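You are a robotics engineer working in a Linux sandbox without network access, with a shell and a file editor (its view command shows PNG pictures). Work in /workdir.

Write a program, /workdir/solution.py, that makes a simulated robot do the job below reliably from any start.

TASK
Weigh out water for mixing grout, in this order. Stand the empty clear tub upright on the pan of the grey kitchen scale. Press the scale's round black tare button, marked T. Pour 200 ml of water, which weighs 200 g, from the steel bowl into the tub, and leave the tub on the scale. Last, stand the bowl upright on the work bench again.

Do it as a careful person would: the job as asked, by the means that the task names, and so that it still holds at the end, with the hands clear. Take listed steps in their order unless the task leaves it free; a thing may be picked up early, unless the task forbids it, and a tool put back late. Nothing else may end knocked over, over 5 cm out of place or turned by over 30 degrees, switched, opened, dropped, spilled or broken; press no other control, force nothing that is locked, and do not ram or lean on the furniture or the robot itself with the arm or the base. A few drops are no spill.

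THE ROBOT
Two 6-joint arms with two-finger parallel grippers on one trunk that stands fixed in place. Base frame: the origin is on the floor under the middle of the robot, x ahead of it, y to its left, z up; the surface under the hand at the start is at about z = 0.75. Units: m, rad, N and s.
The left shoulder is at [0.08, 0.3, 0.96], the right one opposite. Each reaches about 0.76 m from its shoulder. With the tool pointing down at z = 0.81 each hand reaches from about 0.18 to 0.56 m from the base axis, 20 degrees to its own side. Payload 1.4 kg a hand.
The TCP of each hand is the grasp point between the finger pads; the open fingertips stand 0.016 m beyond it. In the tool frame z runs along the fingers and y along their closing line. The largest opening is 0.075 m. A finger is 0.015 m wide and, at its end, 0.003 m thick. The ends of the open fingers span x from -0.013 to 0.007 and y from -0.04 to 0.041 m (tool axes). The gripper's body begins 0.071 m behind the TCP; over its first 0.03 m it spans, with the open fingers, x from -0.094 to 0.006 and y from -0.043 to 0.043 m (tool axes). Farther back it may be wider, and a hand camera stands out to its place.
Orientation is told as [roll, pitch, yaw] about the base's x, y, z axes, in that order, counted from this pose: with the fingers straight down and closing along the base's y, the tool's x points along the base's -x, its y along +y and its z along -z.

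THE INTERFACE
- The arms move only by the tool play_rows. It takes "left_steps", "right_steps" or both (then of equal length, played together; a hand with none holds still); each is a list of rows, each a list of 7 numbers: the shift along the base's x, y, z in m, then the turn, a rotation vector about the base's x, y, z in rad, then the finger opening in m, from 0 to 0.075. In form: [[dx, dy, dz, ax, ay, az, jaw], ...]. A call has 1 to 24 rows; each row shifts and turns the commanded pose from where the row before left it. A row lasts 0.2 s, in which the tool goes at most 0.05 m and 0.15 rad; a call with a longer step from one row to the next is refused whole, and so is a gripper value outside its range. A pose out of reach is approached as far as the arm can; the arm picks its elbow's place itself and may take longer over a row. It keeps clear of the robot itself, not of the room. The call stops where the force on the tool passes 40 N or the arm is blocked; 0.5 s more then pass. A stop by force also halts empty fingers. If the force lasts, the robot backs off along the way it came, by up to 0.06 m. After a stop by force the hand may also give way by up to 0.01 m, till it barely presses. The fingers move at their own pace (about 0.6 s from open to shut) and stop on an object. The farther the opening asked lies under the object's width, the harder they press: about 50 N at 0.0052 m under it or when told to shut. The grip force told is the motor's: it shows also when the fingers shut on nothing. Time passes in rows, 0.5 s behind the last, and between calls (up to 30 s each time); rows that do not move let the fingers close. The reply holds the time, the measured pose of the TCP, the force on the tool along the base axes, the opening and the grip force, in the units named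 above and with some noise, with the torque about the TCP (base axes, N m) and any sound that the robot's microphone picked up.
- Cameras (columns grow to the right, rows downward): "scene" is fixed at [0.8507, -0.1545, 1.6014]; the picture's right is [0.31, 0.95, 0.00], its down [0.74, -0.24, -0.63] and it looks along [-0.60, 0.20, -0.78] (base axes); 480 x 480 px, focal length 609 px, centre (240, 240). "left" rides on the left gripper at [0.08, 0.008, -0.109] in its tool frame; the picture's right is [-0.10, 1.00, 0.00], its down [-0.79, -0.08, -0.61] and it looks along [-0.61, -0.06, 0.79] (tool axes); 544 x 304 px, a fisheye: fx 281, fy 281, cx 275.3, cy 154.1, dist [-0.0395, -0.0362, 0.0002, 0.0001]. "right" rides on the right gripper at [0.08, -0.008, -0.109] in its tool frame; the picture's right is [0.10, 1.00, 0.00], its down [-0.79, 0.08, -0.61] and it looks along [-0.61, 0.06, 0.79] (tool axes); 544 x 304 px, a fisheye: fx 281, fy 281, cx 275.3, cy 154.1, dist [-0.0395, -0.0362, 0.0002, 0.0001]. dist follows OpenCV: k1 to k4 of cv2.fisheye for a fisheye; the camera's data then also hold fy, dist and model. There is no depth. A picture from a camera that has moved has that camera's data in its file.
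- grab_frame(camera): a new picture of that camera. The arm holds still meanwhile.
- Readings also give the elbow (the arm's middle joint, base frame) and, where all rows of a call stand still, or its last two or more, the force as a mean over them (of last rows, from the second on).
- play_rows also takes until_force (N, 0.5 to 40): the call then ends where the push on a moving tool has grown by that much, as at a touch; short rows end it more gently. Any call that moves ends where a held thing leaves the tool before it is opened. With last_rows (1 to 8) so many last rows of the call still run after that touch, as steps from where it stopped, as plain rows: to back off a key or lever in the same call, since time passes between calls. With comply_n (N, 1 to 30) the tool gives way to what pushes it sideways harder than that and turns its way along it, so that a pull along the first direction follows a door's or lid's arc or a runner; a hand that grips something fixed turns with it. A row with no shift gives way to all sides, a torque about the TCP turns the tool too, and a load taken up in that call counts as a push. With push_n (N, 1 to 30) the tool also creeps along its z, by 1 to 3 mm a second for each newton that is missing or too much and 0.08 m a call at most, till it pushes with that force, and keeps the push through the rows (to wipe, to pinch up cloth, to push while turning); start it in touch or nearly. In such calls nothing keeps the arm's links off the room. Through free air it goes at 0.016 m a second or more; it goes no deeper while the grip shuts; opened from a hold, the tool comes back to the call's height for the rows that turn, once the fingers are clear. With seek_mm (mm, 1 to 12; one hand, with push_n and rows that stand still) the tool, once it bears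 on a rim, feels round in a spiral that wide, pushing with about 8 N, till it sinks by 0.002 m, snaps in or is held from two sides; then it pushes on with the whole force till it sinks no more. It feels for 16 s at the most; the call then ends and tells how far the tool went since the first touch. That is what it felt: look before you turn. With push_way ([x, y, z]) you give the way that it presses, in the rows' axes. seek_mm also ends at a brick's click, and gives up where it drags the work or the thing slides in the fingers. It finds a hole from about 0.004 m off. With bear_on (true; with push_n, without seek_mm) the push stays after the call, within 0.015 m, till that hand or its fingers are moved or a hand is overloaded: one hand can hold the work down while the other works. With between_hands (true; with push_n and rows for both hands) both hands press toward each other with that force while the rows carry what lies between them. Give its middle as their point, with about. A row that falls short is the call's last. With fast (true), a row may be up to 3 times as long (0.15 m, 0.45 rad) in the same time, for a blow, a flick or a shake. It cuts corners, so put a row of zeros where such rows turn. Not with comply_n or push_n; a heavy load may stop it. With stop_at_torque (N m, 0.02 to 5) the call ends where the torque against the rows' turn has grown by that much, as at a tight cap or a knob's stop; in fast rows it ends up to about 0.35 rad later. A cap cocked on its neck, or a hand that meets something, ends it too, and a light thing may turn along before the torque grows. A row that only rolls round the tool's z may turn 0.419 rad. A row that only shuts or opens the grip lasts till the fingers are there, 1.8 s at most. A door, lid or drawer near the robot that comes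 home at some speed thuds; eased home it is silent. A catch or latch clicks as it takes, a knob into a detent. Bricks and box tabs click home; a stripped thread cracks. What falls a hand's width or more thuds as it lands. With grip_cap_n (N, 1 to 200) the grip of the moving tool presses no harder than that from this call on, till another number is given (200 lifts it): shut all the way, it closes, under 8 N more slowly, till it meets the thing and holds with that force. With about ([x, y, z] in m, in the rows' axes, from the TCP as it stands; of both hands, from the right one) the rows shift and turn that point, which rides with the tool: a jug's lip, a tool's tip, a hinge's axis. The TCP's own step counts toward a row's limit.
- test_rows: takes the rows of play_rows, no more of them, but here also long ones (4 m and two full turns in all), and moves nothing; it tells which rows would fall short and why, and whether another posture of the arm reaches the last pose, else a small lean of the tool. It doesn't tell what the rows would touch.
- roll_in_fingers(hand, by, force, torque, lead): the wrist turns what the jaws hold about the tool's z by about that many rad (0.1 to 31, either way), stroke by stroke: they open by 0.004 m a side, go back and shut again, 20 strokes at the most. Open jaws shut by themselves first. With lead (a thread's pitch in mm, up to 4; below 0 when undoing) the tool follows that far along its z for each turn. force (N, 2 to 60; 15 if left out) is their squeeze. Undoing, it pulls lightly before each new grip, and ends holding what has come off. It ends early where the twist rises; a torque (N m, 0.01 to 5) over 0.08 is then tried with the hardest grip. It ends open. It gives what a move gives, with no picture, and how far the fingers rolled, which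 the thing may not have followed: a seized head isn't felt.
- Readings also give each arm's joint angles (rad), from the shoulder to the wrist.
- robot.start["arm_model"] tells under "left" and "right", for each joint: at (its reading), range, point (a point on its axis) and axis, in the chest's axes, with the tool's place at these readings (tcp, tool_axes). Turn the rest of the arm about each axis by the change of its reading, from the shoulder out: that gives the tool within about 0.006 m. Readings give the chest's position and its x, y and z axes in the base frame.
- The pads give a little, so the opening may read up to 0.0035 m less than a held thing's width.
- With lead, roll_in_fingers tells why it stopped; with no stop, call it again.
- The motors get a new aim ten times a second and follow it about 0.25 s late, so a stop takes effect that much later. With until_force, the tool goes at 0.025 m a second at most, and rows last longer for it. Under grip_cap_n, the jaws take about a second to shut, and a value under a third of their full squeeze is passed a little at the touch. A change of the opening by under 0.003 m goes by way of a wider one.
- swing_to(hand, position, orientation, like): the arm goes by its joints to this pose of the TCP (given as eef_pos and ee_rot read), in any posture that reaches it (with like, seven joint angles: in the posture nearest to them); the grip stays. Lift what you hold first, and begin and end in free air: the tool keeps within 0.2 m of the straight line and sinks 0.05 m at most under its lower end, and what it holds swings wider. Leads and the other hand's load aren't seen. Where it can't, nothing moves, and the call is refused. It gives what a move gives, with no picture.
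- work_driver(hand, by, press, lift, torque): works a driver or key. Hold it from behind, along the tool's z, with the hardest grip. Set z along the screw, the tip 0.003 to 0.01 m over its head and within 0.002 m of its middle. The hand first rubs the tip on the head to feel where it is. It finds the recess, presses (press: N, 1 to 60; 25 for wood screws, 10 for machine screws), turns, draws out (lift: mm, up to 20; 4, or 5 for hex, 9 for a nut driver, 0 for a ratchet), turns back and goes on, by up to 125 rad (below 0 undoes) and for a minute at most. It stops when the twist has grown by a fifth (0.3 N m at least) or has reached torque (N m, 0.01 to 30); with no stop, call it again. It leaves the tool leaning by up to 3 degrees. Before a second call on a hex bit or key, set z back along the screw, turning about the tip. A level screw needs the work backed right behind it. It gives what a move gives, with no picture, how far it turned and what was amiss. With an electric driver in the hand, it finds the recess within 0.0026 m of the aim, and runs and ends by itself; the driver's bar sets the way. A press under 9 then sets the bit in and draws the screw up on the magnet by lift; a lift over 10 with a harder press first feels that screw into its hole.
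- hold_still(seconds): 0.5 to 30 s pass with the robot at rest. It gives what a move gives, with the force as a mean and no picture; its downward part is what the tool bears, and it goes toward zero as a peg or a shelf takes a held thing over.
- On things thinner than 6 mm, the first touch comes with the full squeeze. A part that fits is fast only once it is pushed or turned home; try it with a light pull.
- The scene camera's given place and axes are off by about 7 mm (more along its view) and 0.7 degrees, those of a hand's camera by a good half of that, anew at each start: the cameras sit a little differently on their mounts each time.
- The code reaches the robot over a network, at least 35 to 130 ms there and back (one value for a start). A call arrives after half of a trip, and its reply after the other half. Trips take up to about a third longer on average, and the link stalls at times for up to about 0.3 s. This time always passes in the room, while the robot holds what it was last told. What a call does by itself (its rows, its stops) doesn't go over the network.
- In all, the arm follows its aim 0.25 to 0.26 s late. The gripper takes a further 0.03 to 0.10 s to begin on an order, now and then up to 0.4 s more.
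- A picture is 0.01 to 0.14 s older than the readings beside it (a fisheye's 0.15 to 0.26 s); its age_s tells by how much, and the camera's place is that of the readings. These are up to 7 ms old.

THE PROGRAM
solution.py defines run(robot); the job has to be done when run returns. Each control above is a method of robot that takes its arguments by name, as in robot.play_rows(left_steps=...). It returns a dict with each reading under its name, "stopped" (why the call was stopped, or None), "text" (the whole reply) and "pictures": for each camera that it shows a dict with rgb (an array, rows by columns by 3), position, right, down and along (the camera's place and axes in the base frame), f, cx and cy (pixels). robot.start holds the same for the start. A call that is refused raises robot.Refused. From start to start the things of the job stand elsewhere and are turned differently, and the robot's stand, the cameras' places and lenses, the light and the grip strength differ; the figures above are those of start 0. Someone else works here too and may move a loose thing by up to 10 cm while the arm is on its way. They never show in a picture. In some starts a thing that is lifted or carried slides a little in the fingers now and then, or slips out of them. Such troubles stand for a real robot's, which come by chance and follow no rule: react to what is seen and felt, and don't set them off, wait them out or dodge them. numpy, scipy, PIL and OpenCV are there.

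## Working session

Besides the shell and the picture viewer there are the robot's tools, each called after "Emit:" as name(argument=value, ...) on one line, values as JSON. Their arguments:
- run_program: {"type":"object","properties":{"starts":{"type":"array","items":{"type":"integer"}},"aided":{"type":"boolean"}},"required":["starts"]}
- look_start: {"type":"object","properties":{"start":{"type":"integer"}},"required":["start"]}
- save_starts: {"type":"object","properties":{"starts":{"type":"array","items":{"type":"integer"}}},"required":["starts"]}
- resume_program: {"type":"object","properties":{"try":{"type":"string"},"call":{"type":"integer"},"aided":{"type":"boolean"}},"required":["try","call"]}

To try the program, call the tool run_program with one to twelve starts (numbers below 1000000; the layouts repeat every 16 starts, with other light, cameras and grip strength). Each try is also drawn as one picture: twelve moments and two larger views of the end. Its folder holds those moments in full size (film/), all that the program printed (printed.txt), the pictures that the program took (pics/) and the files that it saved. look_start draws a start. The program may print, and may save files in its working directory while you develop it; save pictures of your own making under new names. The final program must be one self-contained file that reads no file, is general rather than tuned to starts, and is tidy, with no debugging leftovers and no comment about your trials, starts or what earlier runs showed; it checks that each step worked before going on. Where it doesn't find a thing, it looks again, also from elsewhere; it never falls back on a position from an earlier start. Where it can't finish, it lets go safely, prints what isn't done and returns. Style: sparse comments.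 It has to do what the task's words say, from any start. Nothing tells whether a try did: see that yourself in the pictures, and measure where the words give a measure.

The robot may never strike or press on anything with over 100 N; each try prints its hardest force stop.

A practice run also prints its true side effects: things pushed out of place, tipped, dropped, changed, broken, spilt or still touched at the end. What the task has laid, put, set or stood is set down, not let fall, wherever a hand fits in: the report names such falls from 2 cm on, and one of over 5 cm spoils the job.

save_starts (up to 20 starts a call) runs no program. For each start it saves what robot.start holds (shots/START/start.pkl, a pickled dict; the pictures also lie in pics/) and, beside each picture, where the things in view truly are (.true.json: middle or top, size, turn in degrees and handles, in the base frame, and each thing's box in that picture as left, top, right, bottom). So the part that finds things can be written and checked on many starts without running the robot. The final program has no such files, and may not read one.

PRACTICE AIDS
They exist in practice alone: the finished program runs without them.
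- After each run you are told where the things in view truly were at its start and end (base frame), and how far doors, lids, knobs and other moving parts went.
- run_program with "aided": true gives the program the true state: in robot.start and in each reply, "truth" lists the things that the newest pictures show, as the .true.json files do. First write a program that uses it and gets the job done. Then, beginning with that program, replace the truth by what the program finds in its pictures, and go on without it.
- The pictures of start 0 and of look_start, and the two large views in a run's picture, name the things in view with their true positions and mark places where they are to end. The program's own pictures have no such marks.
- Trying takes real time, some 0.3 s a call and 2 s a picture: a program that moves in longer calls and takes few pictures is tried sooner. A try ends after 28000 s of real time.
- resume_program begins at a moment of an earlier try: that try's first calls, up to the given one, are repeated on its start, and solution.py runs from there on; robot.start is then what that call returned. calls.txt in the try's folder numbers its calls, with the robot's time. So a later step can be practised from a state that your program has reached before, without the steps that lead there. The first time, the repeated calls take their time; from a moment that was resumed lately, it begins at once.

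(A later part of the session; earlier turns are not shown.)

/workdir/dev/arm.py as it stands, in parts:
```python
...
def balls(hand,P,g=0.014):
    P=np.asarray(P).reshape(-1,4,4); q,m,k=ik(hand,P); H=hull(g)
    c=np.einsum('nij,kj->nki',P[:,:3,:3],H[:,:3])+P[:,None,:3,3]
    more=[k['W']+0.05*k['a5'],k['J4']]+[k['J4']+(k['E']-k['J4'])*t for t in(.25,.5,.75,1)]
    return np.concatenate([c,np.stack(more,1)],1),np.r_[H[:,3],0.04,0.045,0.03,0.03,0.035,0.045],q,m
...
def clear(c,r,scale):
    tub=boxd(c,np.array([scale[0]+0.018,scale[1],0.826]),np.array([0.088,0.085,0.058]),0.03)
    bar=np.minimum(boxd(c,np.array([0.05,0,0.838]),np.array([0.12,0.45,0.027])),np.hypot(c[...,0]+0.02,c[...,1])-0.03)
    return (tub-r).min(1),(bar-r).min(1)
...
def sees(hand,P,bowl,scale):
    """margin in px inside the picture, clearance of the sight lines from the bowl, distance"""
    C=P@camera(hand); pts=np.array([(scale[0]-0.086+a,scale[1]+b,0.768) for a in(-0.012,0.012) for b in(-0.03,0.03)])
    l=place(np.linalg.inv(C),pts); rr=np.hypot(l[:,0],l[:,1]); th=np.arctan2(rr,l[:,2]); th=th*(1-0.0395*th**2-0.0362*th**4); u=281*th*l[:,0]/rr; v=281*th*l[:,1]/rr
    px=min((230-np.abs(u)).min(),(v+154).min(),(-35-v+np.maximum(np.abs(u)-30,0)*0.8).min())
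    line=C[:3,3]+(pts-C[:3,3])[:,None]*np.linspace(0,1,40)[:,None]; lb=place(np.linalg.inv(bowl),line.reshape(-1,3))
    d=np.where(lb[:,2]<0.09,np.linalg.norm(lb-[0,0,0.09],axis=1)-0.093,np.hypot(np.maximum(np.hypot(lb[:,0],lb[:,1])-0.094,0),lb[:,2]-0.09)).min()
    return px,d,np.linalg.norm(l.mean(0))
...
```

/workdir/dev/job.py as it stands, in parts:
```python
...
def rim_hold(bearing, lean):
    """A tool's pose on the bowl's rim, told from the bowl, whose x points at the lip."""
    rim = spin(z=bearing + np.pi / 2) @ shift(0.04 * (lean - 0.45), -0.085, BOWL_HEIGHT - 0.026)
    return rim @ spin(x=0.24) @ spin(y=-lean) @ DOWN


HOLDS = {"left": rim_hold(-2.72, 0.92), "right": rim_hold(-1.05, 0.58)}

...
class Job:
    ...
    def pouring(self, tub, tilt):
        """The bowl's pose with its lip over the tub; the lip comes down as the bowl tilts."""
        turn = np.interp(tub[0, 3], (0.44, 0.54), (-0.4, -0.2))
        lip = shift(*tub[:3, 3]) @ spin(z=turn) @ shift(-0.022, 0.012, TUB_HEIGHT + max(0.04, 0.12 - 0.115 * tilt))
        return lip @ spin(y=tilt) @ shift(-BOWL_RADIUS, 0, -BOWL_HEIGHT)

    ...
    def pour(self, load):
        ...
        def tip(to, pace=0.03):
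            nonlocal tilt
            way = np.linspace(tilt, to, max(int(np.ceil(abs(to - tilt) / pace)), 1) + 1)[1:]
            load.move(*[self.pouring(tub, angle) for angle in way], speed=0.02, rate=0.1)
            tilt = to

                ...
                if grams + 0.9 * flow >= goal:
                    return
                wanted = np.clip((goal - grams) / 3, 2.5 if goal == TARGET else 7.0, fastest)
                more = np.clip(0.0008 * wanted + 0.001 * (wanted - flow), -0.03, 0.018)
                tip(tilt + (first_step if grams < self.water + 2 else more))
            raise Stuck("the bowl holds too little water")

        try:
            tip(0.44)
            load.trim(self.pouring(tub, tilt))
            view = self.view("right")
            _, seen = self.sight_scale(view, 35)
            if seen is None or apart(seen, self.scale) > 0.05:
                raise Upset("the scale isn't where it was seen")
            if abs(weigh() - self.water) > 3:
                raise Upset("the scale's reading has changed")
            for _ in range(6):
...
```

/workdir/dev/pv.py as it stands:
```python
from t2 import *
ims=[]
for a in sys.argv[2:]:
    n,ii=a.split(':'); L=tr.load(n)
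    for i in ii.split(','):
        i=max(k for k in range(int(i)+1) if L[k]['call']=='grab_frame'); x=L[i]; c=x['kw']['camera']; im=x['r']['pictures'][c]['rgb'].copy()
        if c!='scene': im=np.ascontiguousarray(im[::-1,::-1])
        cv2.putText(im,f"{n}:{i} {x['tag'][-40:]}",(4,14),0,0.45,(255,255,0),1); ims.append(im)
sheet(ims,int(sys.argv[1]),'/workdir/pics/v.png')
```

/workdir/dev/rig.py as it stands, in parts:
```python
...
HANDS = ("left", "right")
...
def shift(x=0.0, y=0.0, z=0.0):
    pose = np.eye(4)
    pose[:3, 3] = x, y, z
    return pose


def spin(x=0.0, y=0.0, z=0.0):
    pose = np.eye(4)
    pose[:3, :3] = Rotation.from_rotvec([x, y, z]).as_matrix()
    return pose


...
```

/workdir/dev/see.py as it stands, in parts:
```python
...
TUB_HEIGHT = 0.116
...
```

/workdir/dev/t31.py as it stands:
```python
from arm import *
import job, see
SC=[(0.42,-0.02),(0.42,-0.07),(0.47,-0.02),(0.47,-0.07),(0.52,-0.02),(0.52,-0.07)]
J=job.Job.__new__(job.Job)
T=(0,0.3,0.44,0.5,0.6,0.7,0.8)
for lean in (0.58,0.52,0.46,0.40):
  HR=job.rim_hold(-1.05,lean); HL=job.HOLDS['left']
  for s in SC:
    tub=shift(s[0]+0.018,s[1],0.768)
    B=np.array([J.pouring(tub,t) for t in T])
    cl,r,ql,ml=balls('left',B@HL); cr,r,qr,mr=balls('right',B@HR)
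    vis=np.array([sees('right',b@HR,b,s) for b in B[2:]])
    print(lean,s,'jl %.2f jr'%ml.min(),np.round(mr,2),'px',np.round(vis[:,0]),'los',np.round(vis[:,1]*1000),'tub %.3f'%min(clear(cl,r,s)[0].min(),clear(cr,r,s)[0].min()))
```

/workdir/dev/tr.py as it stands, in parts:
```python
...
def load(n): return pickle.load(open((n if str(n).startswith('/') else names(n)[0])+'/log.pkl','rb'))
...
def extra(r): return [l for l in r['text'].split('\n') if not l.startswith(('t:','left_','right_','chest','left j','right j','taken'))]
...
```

```bash
cd /workdir/dev; cat > t32.py <<'E'
from arm import *
import job
from scipy.optimize import differential_evolution
from multiprocessing import Pool
TILT=(0,0.3,0.5,0.65,0.8)
def pour2(s,psi,t,off): return shift(s[0]+0.018,s[1],0.884)@spin(z=psi)@shift(*off,max(0.04,0.12-0.115*t))@spin(y=t)@shift(-0.094,0,-0.09)
def evalu(v,s,lR,full=False):
    psi,aR,along,side=v
    B=np.array([pour2(s,psi,t,(along,side)) for t in TILT]); HL=job.rim_hold(-aR-1.67,0.92); HR=job.rim_hold(-aR,lR)
    cl,r,ql,ml=balls('left',B@HL); cr,r,qr,mr=balls('right',B@HR)
    tub=min(clear(cl,r,s)[0].min(),clear(cr,r,s)[0].min()); bar=min(clear(cl,r,s)[1].min(),clear(cr,r,s)[1].min())
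    vis=np.array([sees('right',b@HR,b,s) for b in B[2:]])
    m=dict(jl=ml.min()/10,jr=mr.min()/10,tub=tub,bar=bar,px=vis[:,0].min()/1000+0.005,los=vis[:,1].min()+0.005)
    if full: return m,np.round(ql[ml.argmin()],2),ml.argmin(),np.round(qr[mr.argmin()],2),mr.argmin()
    return -min(m.values())-0.05*np.mean(np.minimum(list(m.values()),0.04))
def one(a):
    lR,s=a
    o=differential_evolution(evalu,[(-0.8,0.3),(0.8,1.6),(-0.03,-0.01),(-0.02,0.02)],args=(s,lR),maxiter=30,popsize=8,seed=1,polish=False,tol=0)
    v=o.x; m,*rest=evalu(v,s,lR,True); return (lR,s,np.round(v,3),{k:round(x*1000) for k,x in m.items()},*rest)
if __name__=='__main__':
    for r in Pool(4).imap(one,[(lR,s) for lR in (0.46,0.52,0.58) for s in [(0.42,-0.02),(0.42,-0.07),(0.47,-0.07),(0.52,-0.02),(0.52,-0.07)]]): print(*r,flush=True)
E
nproc; time python3 t32.py
```

```text
2
0.46 (0.42, -0.02) [-0.344  0.95  -0.03   0.02 ] {'jl': 31, 'jr': 37, 'tub': 31, 'bar': 107, 'px': 32, 'los': 31} [ 0.72  0.32  1.37  1.23  0.93 -0.43] 4 [-0.43  0.6   1.41  1.16  2.25 -0.38] 4
0.46 (0.42, -0.07) [-0.356  0.956 -0.029  0.02 ] {'jl': 31, 'jr': 32, 'tub': 31, 'bar': 109, 'px': 32, 'los': 31} [ 0.81  0.45  1.19  1.23  0.94 -0.35] 4 [-0.31  0.54  1.49  1.22  2.24 -0.26] 4
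0.46 (0.47, -0.07) [-0.337  1.025 -0.03  -0.012] {'jl': 15, 'jr': 15, 'tub': 35, 'bar': 132, 'px': 22, 'los': 16} [ 0.78  0.7   0.8   1.38  0.89 -0.4 ] 4 [-0.22  0.66  1.28  1.38  2.19 -0.18] 4
0.46 (0.52, -0.02) [-0.325  1.001 -0.03  -0.02 ] {'jl': -6, 'jr': -5, 'tub': 35, 'bar': 163, 'px': 21, 'los': 15} [ 0.65  0.84  0.54  1.59  0.88 -0.54] 4 [-0.28  0.99  0.72  1.59  2.21 -0.22] 4
0.46 (0.52, -0.07) [-0.225  1.198 -0.03  -0.019] {'jl': -17, 'jr': -17, 'tub': 47, 'bar': 171, 'px': 16, 'los': 1} [ 0.7   1.02  0.15  1.71  0.76 -0.49] 4 [-0.18  0.94  0.74  1.71  2.08 -0.17] 4
0.52 (0.42, -0.02) [-0.436  0.87  -0.03  -0.014] {'jl': 29, 'jr': 58, 'tub': 27, 'bar': 104, 'px': 27, 'los': 27} [ 0.81  0.37  1.3   1.25  0.99 -0.39] 4 [-0.38  0.44  1.67  0.96  2.27 -0.41] 4
0.52 (0.42, -0.07) [-0.371  1.053 -0.03   0.017] {'jl': 27, 'jr': 42, 'tub': 34, 'bar': 114, 'px': 27, 'los': 27} [ 0.78  0.45  1.2   1.26  0.86 -0.46] 4 [-0.32  0.43  1.61  1.11  2.17 -0.41] 4
0.52 (0.47, -0.07) [-0.296  1.034 -0.03   0.002] {'jl': 20, 'jr': 20, 'tub': 34, 'bar': 132, 'px': 32, 'los': 20} [ 0.76  0.66  0.87  1.34  0.88 -0.38] 4 [-0.24  0.66  1.27  1.34  2.17 -0.21] 4
0.52 (0.52, -0.02) [-0.283  1.013 -0.03  -0.019] {'jl': 0, 'jr': 0, 'tub': 33, 'bar': 161, 'px': 31, 'los': 14} [ 0.65  0.82  0.58  1.53  0.88 -0.48] 4 [-0.28  0.95  0.77  1.53  2.19 -0.22] 4
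0.52 (0.52, -0.07) [-0.185  1.24  -0.03  -0.02 ] {'jl': -11, 'jr': -11, 'tub': 49, 'bar': 170, 'px': 23, 'los': -1} [ 0.69  1.02  0.18  1.64  0.73 -0.46] 4 [-0.18  0.88  0.82  1.64  2.04 -0.2 ] 4
0.58 (0.42, -0.02) [-0.371  0.936 -0.03  -0.019] {'jl': 34, 'jr': 57, 'tub': 29, 'bar': 103, 'px': 22, 'los': 22} [ 0.81  0.37  1.31  1.2   0.96 -0.34] 4 [-0.37  0.4   1.7   0.97  2.21 -0.41] 4
0.58 (0.42, -0.07) [-0.463  0.997 -0.03  -0.019] {'jl': 22, 'jr': 58, 'tub': 33, 'bar': 111, 'px': 22, 'los': 22} [ 0.85  0.52  1.09  1.31  0.9  -0.45] 4 [-0.26  0.27  1.84  0.95  2.18 -0.45] 4
0.58 (0.47, -0.07) [-0.244  1.091 -0.03   0.014] {'jl': 25, 'jr': 24, 'tub': 35, 'bar': 133, 'px': 21, 'los': 21} [ 0.73  0.61  0.96  1.28  0.85 -0.39] 4 [-0.27  0.63  1.27  1.3   2.12 -0.27] 4
0.58 (0.52, -0.02) [-0.235  1.057 -0.03  -0.02 ] {'jl': 6, 'jr': 6, 'tub': 34, 'bar': 160, 'px': 26, 'los': 11} [ 0.65  0.8   0.63  1.47  0.86 -0.45] 4 [-0.28  0.89  0.84  1.47  2.14 -0.24] 4
0.58 (0.52, -0.07) [-0.185  1.219 -0.03   0.011] {'jl': -2, 'jr': -2, 'tub': 41, 'bar': 173, 'px': 26, 'los': 11} [ 0.64  0.92  0.43  1.55  0.74 -0.52] 4 [-0.24  0.88  0.81  1.55  2.04 -0.28] 4
real	0m29.952s
user	0m57.633s
sys	0m0.343s
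```

```bash
cd /workdir/dev; python3 rep.py 13.13 13.4 | grep -E "^pour|=="; python3 - <<'E'
import tr
for n in ('13.13','13.4'):
    L=tr.load(n)
    print([(x['what'][2],round(x['what'][3],3),x['truth'].get('water bowl',{}).get('tilt')) for x in L if x['call']=='note' and x['tag']=='weigh'][::3])
E
```

```text
== 013_start13
pour t 203-237, worst likeness 0.93: 0@0.400 0 0 0@0.490 0 0 0@0.580 18 47 66@0.636 81 94 110@0.670 129 145 161@0.710 176 187 180@0.593 180 182 184@0.716 187 192@0.729 197@0.730 201@0.610
== 013_start4
pour t 149-181, worst likeness 0.95: 0@0.400 0 0 0@0.490 0 0 0@0.580 28 53 77@0.628 89 97 103@0.655 118 138 161@0.698 173 181 187@0.693 192 182 182@0.682 182 182 185@0.706 187 193@0.718 196@0.719 199@0.599
[(0, 0.4, 21), (0, 0.49, 26), (0, 0.58, 31), (66, np.float64(0.636), 34), (110, np.float64(0.67), 36), (161, np.float64(0.71), 38), (180, np.float64(0.593), 32), (184, np.float64(0.716), 38), (197, np.float64(0.73), 39)]
[(0, 0.4, 22), (0, 0.49, 26), (0, 0.58, 31), (77, np.float64(0.628), 34), (103, np.float64(0.655), 35), (161, np.float64(0.698), 38), (187, np.float64(0.693), 38), (182, np.float64(0.682), 37), (185, np.float64(0.706), 38), (196, np.float64(0.719), 39)]
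```

```bash
cd /workdir/dev; python3 - <<'E'
import re
s=open('job.py').read()
s=s.replace('"right": rim_hold(-1.05, 0.58)','"right": rim_hold(-1.05, 0.54)')
s=s.replace("turn = np.interp(tub[0, 3], (0.44, 0.54), (-0.4, -0.2))","turn = np.interp(tub[0, 3], (0.44, 0.54), (-0.38, -0.22))")
s=s.replace("shift(-0.022, 0.012, TUB_HEIGHT + max(0.04, 0.12 - 0.115 * tilt))","shift(-0.027, 0.006, TUB_HEIGHT + max(0.043, 0.122 - 0.115 * tilt))")
s=s.replace("tip(0.44)","tip(0.5)")
open('job.py','w').write(s)
E
sed -i 's/for lean in (0.58,0.52,0.46,0.40)/for lean in (0.54,)/; s/T=(0,0.3,0.44,0.5,0.6,0.7,0.8)/T=(0,0.3,0.46,0.55,0.62,0.68,0.74)/' t31.py; python3 t31.py; sed -n 25,50p ../runs/013_start24/calls.txt | cut -c1-140; python3 rep.py 13.24 | head -20 | cut -c1-220
```

```text
0.54 (0.42, -0.02) jl 0.34 jr [0.88 0.76 0.7  0.67 0.64 0.61 0.56] px [12. 26. 36. 45. 48.] los [23. 22. 20. 19. 19.] tub 0.034
0.54 (0.42, -0.07) jl 0.38 jr [0.88 0.74 0.67 0.63 0.59 0.56 0.5 ] px [12. 26. 36. 45. 48.] los [23. 22. 20. 19. 19.] tub 0.034
0.54 (0.47, -0.02) jl 0.30 jr [0.87 0.68 0.58 0.51 0.46 0.42 0.34] px [14. 27. 37. 46. 44.] los [21. 19. 18. 17. 17.] tub 0.034
0.54 (0.47, -0.07) jl 0.31 jr [0.88 0.67 0.55 0.48 0.43 0.38 0.3 ] px [14. 27. 37. 46. 44.] los [21. 19. 18. 17. 17.] tub 0.034
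0.54 (0.52, -0.02) jl 0.22 jr [ 0.82  0.54  0.38  0.28  0.2   0.12 -0.01] px [12. 27. 38. 47. 43.] los [18. 17. 15. 14. 14.] tub 0.034
0.54 (0.52, -0.07) jl 0.17 jr [ 0.82  0.54  0.37  0.27  0.19  0.11 -0.  ] px [12. 27. 38. 47. 43.] los [18. 17. 15. 14. 14.] tub 0.034
25 72.0 s play_rows
26 72.1 s grab_frame
27 72.2 s grab_frame
28 72.3 s grab_frame
29 89.3 s play_rows
30 89.4 s grab_frame
31 92.8 s play_rows
32 93.8 s play_rows
33 95.1 s play_rows
34 97.3 s play_rows
35 100.5 s play_rows
36 103.3 s play_rows
37 103.4 s grab_frame
38 103.5 s grab_frame
39 103.6 s grab_frame
40 109.2 s test_rows
41 111.6 s play_rows
42 111.7 s grab_frame
43 113.8 s play_rows
44 115.8 s play_rows
45 117.0 s play_rows
46 119.5 s play_rows
47 121.2 s play_rows
48 121.3 s grab_frame
49 126.1 s play_rows
50 127.5 s play_rows
== 013_start24
9 3.5 survey | scale s 124 l 111 r 131 | tub ['scene3', 'left4', 'right5'] [[99, 75], [89, 70], [93, 80]] 98(-3 -1 -4 0°) 89(-2 -7 -7 -1°) 92(-2 1 0 0°) at [0.309 0.18 ] 0
16 32.8 carry_tub.reach_tub | scale s 124 r 127 | tub ['scene12', 'right13'] [[86, 68], [112, 81]] 85(-1 0 0 0°) 112(-5 -1 3 0°) at [0.309 0.18 ] 0
26 47.6 carry_tub.regard | scale s 125 r 128 | held ['scene22', 'right23'] 136 err (-1 0 1 0°) lean 19 true 21 vs expected [  4  42 -38  19  -3  -5] gap 0.0155
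32 56.7 carry_tub.regard | scale s 76 r 120 | held ['scene28', 'right29'] 153 err (-2 0 0 0°) lean 5 true 5 vs expected [ 0  3 -4  3  0 -1] gap 0.0154
45 72.0 watch | scale s 112 l 120 r 120 | tub ['scene39', 'left40', 'right41'] [[107, 52], [82, 66], [86, 70]] 106(-2 -1 -3 1°) 82(1 -3 -5 1°) 86(1 3 -2 1°) at [ 0.449 -0.029] 0
  ! 51 95.1 work.tare.press ['heard: click']
61 103.3 tare.watch | scale r 86 s 113 l 122 r 124 | grams [(0.93, 0), (0.94, 0), (0.96, 0)]
62 103.3 tare.watch | scale | grams [(0.93, 0), (0.94, 0), (0.96, 0)]
63 103.3 tare.watch | scale | bowl ['scene55', 'left56', 'right57'] [[110, 41], [87, 45], [85, 35]] 109(2 3 2) 87(2 -2 -3) 85(4 1 -4) at [ 0.367 -0.269] 0
67 111.6 take_bowl | scale | bowl ['right66'] [[118]] 117(-1 3 -2) at [ 0.367 -0.269] 0
75 121.2 regard | scale s 115 | held ['scene73'] 91 err (-2 -3 -2) lean 7 true 6 vs expected [ -1 -12 -11  -6  -1  -2] gap 0.0139
82 132.8 add_water | scale l 119 | tub ['left80'] [[81, 64]] 81(25 15 -5 6°) at [ 0.449 -0.029] 0
89 146.0 regard | scale s 114 | held ['scene87'] 84 err (0 1 3) lean 3 true 4 vs expected [ 5  3 -1  0 -4 -2] gap 0.0127
94 154.0 upset ['the tub has been moved']
103 158.1 watch | scale s 113 l 122 r 125 | tub ['scene97', 'left98', 'right99'] [[107, 51], [84, 67], [86, 69]] 106(-2 -1 -3 1°) 83(1 -3 -5 1°) 86(1 2 -1 0°) at [ 0.449 -0.029] 0
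111 169.8 watch | scale s 113 l 122 r 125 | grams [(0.93, 0), (0.95, 0), (0.95, 0)]
112 169.8 watch | scale | bowl ['scene105', 'left106', 'right107'] [[110, 41], [83, 49], [85, 38]] 110(2 4 2) 83(4 -10 -7) 85(3 1 -4) at [ 0.363 -0.273] 0
116 177.8 take_bowl | scale | bowl ['right115'] [[120]] 119(-1 3 -2) at [ 0.363 -0.273] 0
124 188.2 regard | scale s 114 | held ['scene122'] 93 err (0 -1 2) lean 5 true 3 vs expected [ 1 -7 -5 -4  0 -1] gap 0.0133
```

Emit:
resume_program(try="013_start3", call=39, aided=true)

```text
start 3: the program ran to its end; ended at 249 s after 112 calls; force stops 0; side effects: none; picture: runs/017_start3/film.png
truly, at the start (base frame, m): reject tub middle [0.337, 0.205, 0.808], turned 121.0 degrees; kitchen scale pan top [0.438, -0.02, 0.768], turned -90.0 degrees; kitchen scale tare button middle [0.334, -0.075, 0.769], slid to -0.0 (shut 0.0, open 0.002); water bowl middle [0.357, -0.229, 0.795], turned 171.0 degrees; work bench top [0.598, 0.187, 0.75], turned -90.0 degrees; sponge middle [0.565, -0.375, 0.766]; mosaic sample board middle [0.595, -0.205, 0.756], turned -90.0 degrees; marble chip middle [0.515, -0.1, 0.752], turned 120.0 degrees; red cover mould middle [0.668, 0.285, 0.754], turned -90.0 degrees; kitchen scale middle [0.42, -0.02, 0.759], turned -90.0 degrees; marble chip middle [0.725, -0.235, 0.752], turned -20.0 degrees; marble tile middle [0.637, 0.539, 0.756], turned 97.0 degrees; marble tile middle [0.631, 0.59, 0.756], turned 7.0 degrees; marble tile middle [0.688, 0.545, 0.756], turned 97.0 degrees; marble tile middle [0.625, 0.641, 0.756], turned -83.0 degrees; marble tile middle [0.681, 0.596, 0.756], turned 97.0 degrees
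truly, at the end (base frame, m): reject tub middle [0.444, -0.033, 0.826], turned 90.0 degrees; kitchen scale pan top [0.438, -0.02, 0.768], turned -90.0 degrees; kitchen scale tare button middle [0.334, -0.075, 0.769], slid to -0.0 (shut 0.0, open 0.002); water bowl middle [0.403, -0.246, 0.795], turned 151.0 degrees; work bench top [0.598, 0.187, 0.75], turned -90.0 degrees; kitchen scale middle [0.42, -0.02, 0.759], turned -90.0 degrees; sponge middle [0.565, -0.375, 0.766]; mosaic sample board middle [0.595, -0.205, 0.756], turned -90.0 degrees; red cover mould middle [0.668, 0.285, 0.754], turned -90.0 degrees
truly, parts that move: kitchen scale tare button slides from 0 (shut) to 2 (open) mm: -0 at the start, -0 to -0 on the way, -0 at the end
201
```

Emit:
resume_program(try="013_start24", call=39, aided=true)

```text
start 24: the program ran to its end; ended at 137 s after 18 calls; force stops 0; side effects: none; picture: runs/018_start24/film.png
truly, at the start (base frame, m): reject tub middle [0.309, 0.18, 0.808], turned 90.0 degrees; kitchen scale pan top [0.438, -0.02, 0.768], turned -90.0 degrees; kitchen scale tare button middle [0.334, -0.075, 0.769], slid to -0.0 (shut 0.0, open 0.002); water bowl middle [0.367, -0.269, 0.795], turned -28.0 degrees; work bench top [0.598, 0.187, 0.75], turned -90.0 degrees; sponge middle [0.565, -0.375, 0.766]; mosaic sample board middle [0.595, -0.205, 0.756], turned -90.0 degrees; marble chip middle [0.515, -0.1, 0.752], turned 120.0 degrees; red cover mould middle [0.668, 0.285, 0.754], turned -90.0 degrees; kitchen scale middle [0.42, -0.02, 0.759], turned -90.0 degrees; marble chip middle [0.725, -0.235, 0.752], turned -20.0 degrees; marble tile middle [0.637, 0.539, 0.756], turned 97.0 degrees; marble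 tile middle [0.631, 0.59, 0.756], turned 7.0 degrees; marble tile middle [0.688, 0.545, 0.756], turned 97.0 degrees; marble tile middle [0.625, 0.641, 0.756], turned -83.0 degrees; marble tile middle [0.681, 0.596, 0.756], turned 97.0 degrees
truly, at the end (base frame, m): reject tub middle [0.445, -0.032, 0.826], turned 91.0 degrees; kitchen scale pan top [0.438, -0.02, 0.768], turned -90.0 degrees; kitchen scale tare button middle [0.334, -0.075, 0.769], slid to -0.0 (shut 0.0, open 0.002); water bowl middle [0.388, -0.287, 0.795], turned -54.0 degrees; work bench top [0.598, 0.187, 0.75], turned -90.0 degrees; kitchen scale middle [0.42, -0.02, 0.759], turned -90.0 degrees; sponge middle [0.565, -0.375, 0.766]; mosaic sample board middle [0.595, -0.205, 0.756], turned -90.0 degrees; red cover mould middle [0.668, 0.285, 0.754], turned -90.0 degrees
truly, parts that move: kitchen scale tare button slides from 0 (shut) to 2 (open) mm: -0 at the start, -0 to 0.9 on the way, -0 at the end
the bowl can't be gripped
0
```

```bash
cd /workdir/dev; cat > slip2.py <<'E'
from data import *
from see import *
def show(n,a=0,b=10**6):
    L=tr.load(n)
    for i,x in enumerate(L):
        if not a<=i<=b or x['call'] not in('play_rows','hold_still'): continue
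        r=x['r']; t=x['truth'].get('water bowl'); c=np.array(t['centre']) if t else np.zeros(3)
        rows=x['kw'].get('right_steps') or x['kw'].get('left_steps')
        print(i,r['t'],x['tag'][-20:],len(rows) if rows else 0,*['%s %s %.1f/%d F%s'%(h[0].upper(),np.round((np.array(r[h+'_eef_pos'])-c)*1000).astype(int),1000*r[h+'_finger_gap'],r[h+'_gripper_force'],np.round(r[h+'_contact_force']).astype(int)) for h in HANDS],c,t and t['tilt'],*[l[:60] for l in tr.extra(r)])
if __name__=='__main__': show(sys.argv[1],*map(int,sys.argv[2:]))
E
python3 rep.py 17 18 | cut -c1-400; python3 slip2.py 17 30 | cut -c1-200; python3 slip2.py 18 | cut -c1-200
```

```text
== 017_start3
7 103.1 look | scale s 99 l 121 r 121 | tub ['scene1', 'left2', 'right3'] [[75, 48], [74, 53], [87, 72]] 75(4 2 5 1°) 74(4 -4 -6 0°) 86(6 5 -3 0°) at [ 0.444 -0.033] 0
8 103.1 look | scale | bowl ['scene1', 'left2', 'right3'] [[100, 33], [90, 58], [93, 35]] 100(-5 -11 -5) 90(4 -12 -9) 92(5 -2 1) at [ 0.357 -0.229] 0
12 121.7 draw_bowl_near.take_bowl.sight_bowl | scale | bowl ['right11'] [[69]] 69(10 3 -10) at [ 0.357 -0.229] 0
30 142.1 draw_bowl_near.watch | scale s 100 l 121 r 127 | bowl ['scene24', 'left25', 'right26'] [[106, 99], [82, 56], [87, 33]] 105(6 -1 4) 81(5 -13 -8) 87(9 -1 -7) at [ 0.388 -0.243] 0
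35 153.7 take_bowl.sight_bowl | scale | bowl ['right34'] [[62]] 61(8 3 -8) at [ 0.388 -0.243] 0
37 153.7 take_bowl.sight_bowl | scale | bowl ['left36'] [[48]] 48(-10 -5 -4) at [ 0.388 -0.243] 0
158 249.2 watch | scale r 108 s 97 l 113 r 124 | grams [(0.84, 201), (0.88, 201), (0.92, 201)]
pour t 180-216, worst likeness 0.93: 0@0.500 0 0 0@0.560 0 0 0@0.650 0 15 38@0.728 59 77 94@0.758 108 123 139@0.800 157 170 179@0.820 186 193 185@0.707 185 185 185@0.828 188 195@0.842 199@0.842 201@0.722
{'restpic': 20, 'rest': 447, 'pour': 889, 'pourpic': 143} end 249.2 calls 113 pictures 42
== 018_start24
7 103.1 look | scale s 113 l 122 r 122 | tub ['scene1', 'left2', 'right3'] [[103, 54], [84, 63], [89, 70]] 103(-2 0 -3 1°) 84(1 -3 -5 0°) 88(2 5 -3 0°) at [ 0.445 -0.032] 0
8 103.1 look | scale | bowl ['scene1', 'left2', 'right3'] [[107, 41], [84, 49], [84, 39]] 106(2 4 3) 84(1 -1 -2) 84(3 2 -3) at [ 0.367 -0.269] 0
13 121.1 take_bowl.sight_bowl | scale | bowl ['right12'] [[58]] 57(-2 11 -4) at [ 0.367 -0.269] 0
15 121.1 take_bowl.sight_bowl | scale | bowl ['left14'] [[41]] 41(-11 -11 -10) at [ 0.367 -0.269] 0
29 136.9 watch | scale s 113 l 121 r 123 | grams [(0.91, 0), (0.95, 0), (0.95, 0)]
{'restpic': 14, 'rest': 208} end 136.9 calls 19 pictures 8
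32 148.3 add_water.take_bowl 10 L [-59 431 174] 0.0/43 F[ 2  0 -1] R [ 10 -87  91] 54.6/0 F[0 0 2] [ 0.388 -0.243  0.795] 0
33 153.7 add_water.take_bowl 24 L [-78 -11  94] 55.0/0 F[ 0 -1  3] R [  9 -87  90] 54.6/0 F[0 0 2] [ 0.388 -0.243  0.795] 0
38 156.1 add_water.take_bowl 4 L [-96 -14  76] 55.0/0 F[1 0 1] R [  9 -83  69] 54.6/0 F[ 0 -1  1] [ 0.388 -0.243  0.795] 0
39 158.1 add_water.take_bowl 7 L [-96 -15  25] 55.0/0 F[0 0 3] R [ 10 -82  19] 54.6/0 F[ 0 -1  2] [ 0.388 -0.243  0.795] 0
40 159.3 add_water.take_bowl 1 L [-92  -5  25] 15.4/57 F[3 2 2] R [ -1 -86  15] 15.9/57 F[ 0 -2  3] [ 0.397 -0.248  0.796] 3
41 161.5 add_water.bring 8 L [-91   1  24] 14.4/57 F[ 2  1 -3] R [ -7 -87  17] 14.8/57 F[ 1 -4 -9] [ 0.385 -0.247  0.812] 4
42 163.5 add_water.bring 7 L [-91   1  19] 14.3/57 F[ 2  2 -3] R [ -8 -87  18] 14.7/57 F[-1 -3 -9] [ 0.399 -0.25   0.834] 6
43 166.4 add_water.bring 12 L [-92   4  21] 13.8/57 F[ 4  1 -2] R [-11 -86  21] 14.7/56 F[-2 -2 -9] [ 0.406 -0.253  0.958] 6
44 167.6 add_water.bring 3 L [-92   4  20] 13.7/57 F[ 4 -1 -2] R [-12 -85  21] 14.7/57 F[-1 -2 -7] [ 0.405 -0.253  0.967] 7
45 173.0 add_water.bring 24 L [-89 -12  18] 13.6/56 F[ 4 -3 -1] R [  7 -88  23] 14.5/56 F[-5 -4 -6] [0.34  0.012 0.971] 7
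46 174.2 add_water.bring 3 L [-90 -12  17] 13.6/56 F[ 4 -3 -1] R [  7 -87  23] 14.5/57 F[-4 -3 -5] [0.343 0.012 0.969] 7
47 178.2 add_water.pour.tip 17 L [-77 -17  48] 13.5/56 F[-2  5 -8] R [ 10 -89   3] 14.5/57 F[-8 -5 -4] [0.333 0.02  0.966] 20
48 179.6 add_water.pour 4 L [-74 -16  51] 13.5/57 F[-2  4 -7] R [ 11 -90   4] 14.5/57 F[-6 -3 -3] [0.336 0.017 0.954] 21
55 181.8 ter.pour.trickle.tip 2 L [-74 -18  53] 13.4/57 F[-1  5 -7] R [ 11 -90   3] 14.4/56 F[-7 -4 -4] [0.338 0.017 0.953] 23
58 183.0 ter.pour.trickle.tip 2 L [-73 -18  54] 13.4/57 F[ -4   6 -10] R [ 10 -90   1] 14.4/57 F[-8 -4 -4] [0.34  0.017 0.953] 24
61 184.2 ter.pour.trickle.tip 2 L [-72 -19  56] 13.4/56 F[-4  7 -8] R [ 10 -90   0] 14.4/57 F[-8 -4 -3] [0.341 0.017 0.953] 26
64 185.5 ter.pour.trickle.tip 2 L [-70 -19  58] 13.4/57 F[-2  6 -7] R [ 10 -90  -1] 14.4/57 F[-8 -4 -2] [0.341 0.017 0.952] 27
67 186.7 ter.pour.trickle.tip 2 L [-69 -19  59] 13.4/57 F[-2  5 -8] R [  9 -89  -3] 14.4/57 F[-8 -4 -3] [0.343 0.016 0.953] 29
70 187.9 ter.pour.trickle.tip 2 L [-68 -20  60] 13.4/57 F[ -5   7 -10] R [  9 -90  -4] 14.4/56 F[-12  -4  -5] [0.345 0.016 0.953] 30
73 189.2 ter.pour.trickle.tip 2 L [-67 -21  61] 13.4/57 F[ -8   7 -10] R [  9 -90  -6] 14.4/57 F[-6 -4 -3] [0.346 0.016 0.956] 32
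76 190.2 ter.pour.trickle.tip 1 L [-66 -21  63] 13.4/57 F[ 2  3 -6] R [  8 -90  -6] 14.4/57 F[-1 -2 -1] [0.347 0.016 0.957] 33
79 191.3 ter.pour.trickle.tip 1 L [-65 -20  63] 13.4/56 F[-3  5 -9] R [  8 -89  -6] 14.4/56 F[-11  -4  -4] [0.348 0.015 0.959] 34
82 192.3 ter.pour.trickle.tip 1 L [-65 -21  63] 13.3/56 F[-4  6 -8] R [  8 -89  -7] 14.4/57 F[-9 -5 -4] [0.348 0.016 0.961] 34
85 193.4 ter.pour.trickle.tip 1 L [-64 -22  63] 13.3/56 F[-3  5 -8] R [  8 -89  -8] 14.4/56 F[-8 -4 -3] [0.349 0.016 0.962] 35
88 194.4 ter.pour.trickle.tip 1 L [-63 -21  65] 13.3/57 F[-4  6 -8] R [  8 -89  -8] 14.4/57 F[-7 -4 -3] [0.349 0.016 0.964] 35
91 195.5 ter.pour.trickle.tip 1 L [-63 -22  64] 13.3/56 F[-3  6 -7] R [  8 -89  -9] 14.4/56 F[-10  -4  -2] [0.35  0.016 0.966] 36
94 196.5 ter.pour.trickle.tip 1 L [-62 -23  66] 13.3/57 F[-5  7 -9] R [  8 -89  -9] 14.4/57 F[-8 -5 -3] [0.351 0.015 0.967] 37
97 197.5 ter.pour.trickle.tip 1 L [-62 -23  66] 13.3/57 F[-4  7 -8] R [  8 -89 -10] 14.4/57 F[-12  -5  -4] [0.352 0.016 0.969] 38
100 198.5 ter.pour.trickle.tip 1 L [-61 -23  66] 13.3/56 F[-4  7 -8] R [  8 -89 -10] 14.4/56 F[-10  -5  -3] [0.352 0.016 0.969] 38
103 199.6 ter.pour.trickle.tip 1 L [-61 -23  66] 13.3/57 F[ -8  11 -10] R [  8 -89 -10] 14.4/57 F[-10  -6  -3] [0.352 0.016 0.97 ] 38
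106 200.6 ter.pour.trickle.tip 1 L [-61 -23  66] 13.3/56 F[ -8   9 -11] R [  8 -89 -10] 14.4/57 F[-8 -5 -2] [0.352 0.016 0.97 ] 38
109 201.6 ter.pour.trickle.tip 1 L [-61 -23  66] 13.3/56 F[-6  6 -9] R [  7 -88 -11] 14.4/56 F[-7 -5 -3] [0.353 0.015 0.971] 38
112 202.8 add_water.pour.tip 2 L [-66 -21  63] 13.3/57 F[10 -2  0] R [  8 -89  -5] 14.4/57 F[ 4 -2  0] [0.351 0.015 0.953] 33
113 205.4 add_water.pour 0 L [-65 -21  63] 13.3/57 F[ 8 -1  0] R [  9 -89  -5] 14.4/57 F[ 2 -2  0] [0.35  0.015 0.953] 33
116 207.1 add_water.pour.tip 4 L [-61 -23  65] 13.3/56 F[ -8  10 -11] R [  8 -89 -10] 14.4/56 F[-6 -4 -2] [0.352 0.016 0.969] 37
119 208.3 ter.pour.trickle.tip 1 L [-61 -23  66] 13.3/57 F[-4  7 -8] R [  8 -89 -10] 14.4/57 F[-3 -2 -1] [0.352 0.016 0.97 ] 38
122 209.3 ter.pour.trickle.tip 1 L [-61 -24  66] 13.3/57 F[-3  6 -5] R [  7 -89 -10] 14.4/56 F[-7 -4 -2] [0.353 0.016 0.97 ] 38
125 210.4 ter.pour.trickle.tip 1 L [-60 -24  67] 13.3/57 F[ -7   9 -10] R [  8 -89 -11] 14.4/56 F[-8 -3 -2] [0.353 0.016 0.972] 39
128 211.4 ter.pour.trickle.tip 1 L [-60 -24  67] 13.0/57 F[-4  7 -9] R [  8 -89 -11] 14.4/57 F[-6 -4 -2] [0.353 0.016 0.973] 39
131 212.4 ter.pour.trickle.tip 1 L [-61 -24  67] 13.0/57 F[-4  7 -7] R [  7 -89 -11] 14.4/56 F[-6 -3 -1] [0.354 0.016 0.973] 39
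134 213.8 add_water.pour.tip 2 L [-64 -22  64] 13.3/56 F[ 8 -2 -1] R [  9 -89  -5] 14.4/57 F[ 8 -1  2] [0.35  0.015 0.954] 34
135 216.4 add_water.pour 0 L [-65 -22  64] 12.9/56 F[ 8 -1 -2] R [  9 -89  -5] 14.4/56 F[ 3 -1  0] [0.35  0.015 0.954] 34
138 222.1 add_water.pour.tip 24 L [-88 -13  22] 13.3/56 F[ 7 -2 -1] R [  7 -89  25] 14.7/57 F[1 2 0] [0.349 0.014 0.949] 4
139 222.9 add_water.pour.tip 1 L [-89 -13  20] 13.3/57 F[ 8 -4  0] R [  7 -89  26] 14.7/56 F[ 0  0 -1] [0.35  0.013 0.949] 5
140 223.9 add_water 2 L [-89 -13  20] 13.3/57 F[ 5 -1 -5] R [  6 -89  27] 14.7/57 F[-4 -1 -6] [0.35  0.013 0.949] 6
141 225.3 add_water 4 L [-92 -10  21] 12.5/56 F[ 4  0 -4] R [  3 -89  27] 14.7/56 F[-2 -1 -4] [0.35  0.012 0.965] 8
142 230.7 add_water 24 L [-94   7  22] 12.4/56 F[ 0  6 -2] R [-16 -88  24] 14.7/57 F[-6  2 -7] [ 0.41  -0.251  0.97 ] 9
143 231.9 add_water 3 L [-94   6  24] 12.4/57 F[ 0  4 -1] R [-15 -88  24] 14.7/57 F[-4  2 -5] [ 0.406 -0.252  0.965] 8
144 234.9 add_water 12 L [-95   6  23] 12.4/56 F[ 2 -1  2] R [-16 -88  24] 14.7/57 F[-2  0 -2] [ 0.406 -0.254  0.839] 8
145 236.1 add_water 3 L [-95   5  23] 12.4/56 F[2 0 2] R [-15 -88  23] 14.7/57 F[-1  0 -1] [ 0.404 -0.253  0.833] 8
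146 237.2 add_water.set_down 3 L [-95   4  23] 12.4/57 F[2 1 2] R [-15 -88  23] 14.7/56 F[-2  1  0] [ 0.404 -0.253  0.814] 8
147 240.4 add_water.set_down 13 L [-95  -1  23] 12.6/56 F[1 0 6] R [ -9 -88  17] 14.8/57 F[-7 -3 14] [ 0.401 -0.25   0.799] 8
148 241.4 add_water.set_down 1 L [-104  -12   25] 49.8/0 F[2 1 4] R [ -9 -84  13] 50.5/0 F[2 0 2] [ 0.405 -0.245  0.795] 0
149 243.6 watch.rise 8 L [-110   -8  146] 49.9/0 F[ 1  0 -3] R [ -7 -79 154] 50.5/0 F[-1  0 -2] [ 0.403 -0.246  0.795] 0
150 246.4 watch.rise 11 L [-112  241  182] 0.0/44 F[ 5 -5  2] R [ -7 -79 154] 50.5/0 F[ 0  0 -2] [ 0.403 -0.246  0.795] 0
151 249.2 watch 11 L [-75 433 177] 0.0/43 F[-4  1 -2] R [-109   16  235] 0.0/44 F[1 0 0] [ 0.403 -0.246  0.795] 0
10 115.7 add_water.take_bowl 10 L [-38 456 173] 0.0/42 F[ 2 -1 -1] R [  4 -83  93] 55.3/0 F[-1  0  3] [ 0.367 -0.269  0.795] 0
11 121.1 add_water.take_bowl 24 L [-82  -3  95] 54.6/0 F[ 0 -1  3] R [  4 -83  93] 55.3/0 F[0 1 2] [ 0.367 -0.269  0.795] 0
16 123.8 add_water.take_bowl 5 L [-98 -13  64] 54.6/0 F[-2  6  1] R [ -1 -76  73] 55.3/0 F[ 1 -1  2] [ 0.367 -0.269  0.795] 0
17 125.8 add_water.take_bowl 7 L [-95 -19  22] 54.6/1 F[1 0 2] R [ -1 -75  23] 55.3/0 F[-1  0  4] [ 0.367 -0.269  0.795] 0
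18 127.0 add_water.take_bowl 1 L [-94   6  25] 7.5/54 F[2 3 4] R [-27 -80  16] 14.4/54 F[ 0 -6 -1] [ 0.392 -0.288  0.798] 5
19 128.9 add_water.take_bowl 1 L [-106    1   28] 51.0/0 F[1 1 3] R [-25 -62  20] 50.4/0 F[ 1 -1  0] [ 0.392 -0.288  0.795] 0
20 131.2 watch.rise 8 L [-118    4  146] 50.2/0 F[ 0  1 -3] R [-24 -57 154] 50.1/0 F[-1  1 -3] [ 0.388 -0.287  0.795] 0
21 134.1 watch.rise 11 L [-99 283 186] 0.1/42 F[ 0 -2  0] R [-24 -58 154] 50.1/0 F[ 0  0 -2] [ 0.388 -0.287  0.795] 0
22 136.9 watch 11 L [-64 479 178] 0.1/42 F[-3  1 -2] R [-98  54 237] 0.0/37 F[-2 -2 -2] [ 0.388 -0.287  0.795] 0
```

```bash
cd /workdir/dev; python3 pv.py 2 18.24:12,14 17.3:34,36,49,123; ls ../runs/018_start24/film; cat t2.py | head -50
```

```text
00_0s.png
01_30s.png
02_46s.png
03_57s.png
04_68s.png
05_89s.png
06_100s.png
07_103s.png
08_121s.png
09_129s.png
10_137s.png
11_137s.png
from t1 import *
def crop(v,im,pose,r,size,k):
    c=place(np.linalg.inv(v.pose)@pose,[0,0,0.05]); u,w=v.project(c); rr=r*v.lens['f']/np.linalg.norm(c)*k
    M=np.array([[2*rr/size,0,u*k-rr],[0,2*rr/size,w*k-rr]])
    return cv2.warpAffine(im,M,(size,size),flags=cv2.WARP_INVERSE_MAP|cv2.INTER_LINEAR)
if __name__=='__main__':
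  ims=[]
  for s in itertools.chain([s for s in saved() if s['name'] in('s8','s20','s34')],logged([10],['survey','survey2','bowllook','bowlhover','bowlat','bowlshut'],['right'])):
    v=View(s['pic'],s['tool'])
    p,val=v.fit(BOWL,s['true']['bowl'],BENCH)
    ims.append(crop(v,draw(v,BOWL,p,k=4),p,0.125,520,4)); print(s['name'],round(val),np.round(err(v.upright(p),s['true']['bowl'])[:3]),np.round(np.degrees(p[:2,2]),1))
  sheet(ims,3,'/workdir/pics/v.png')
```

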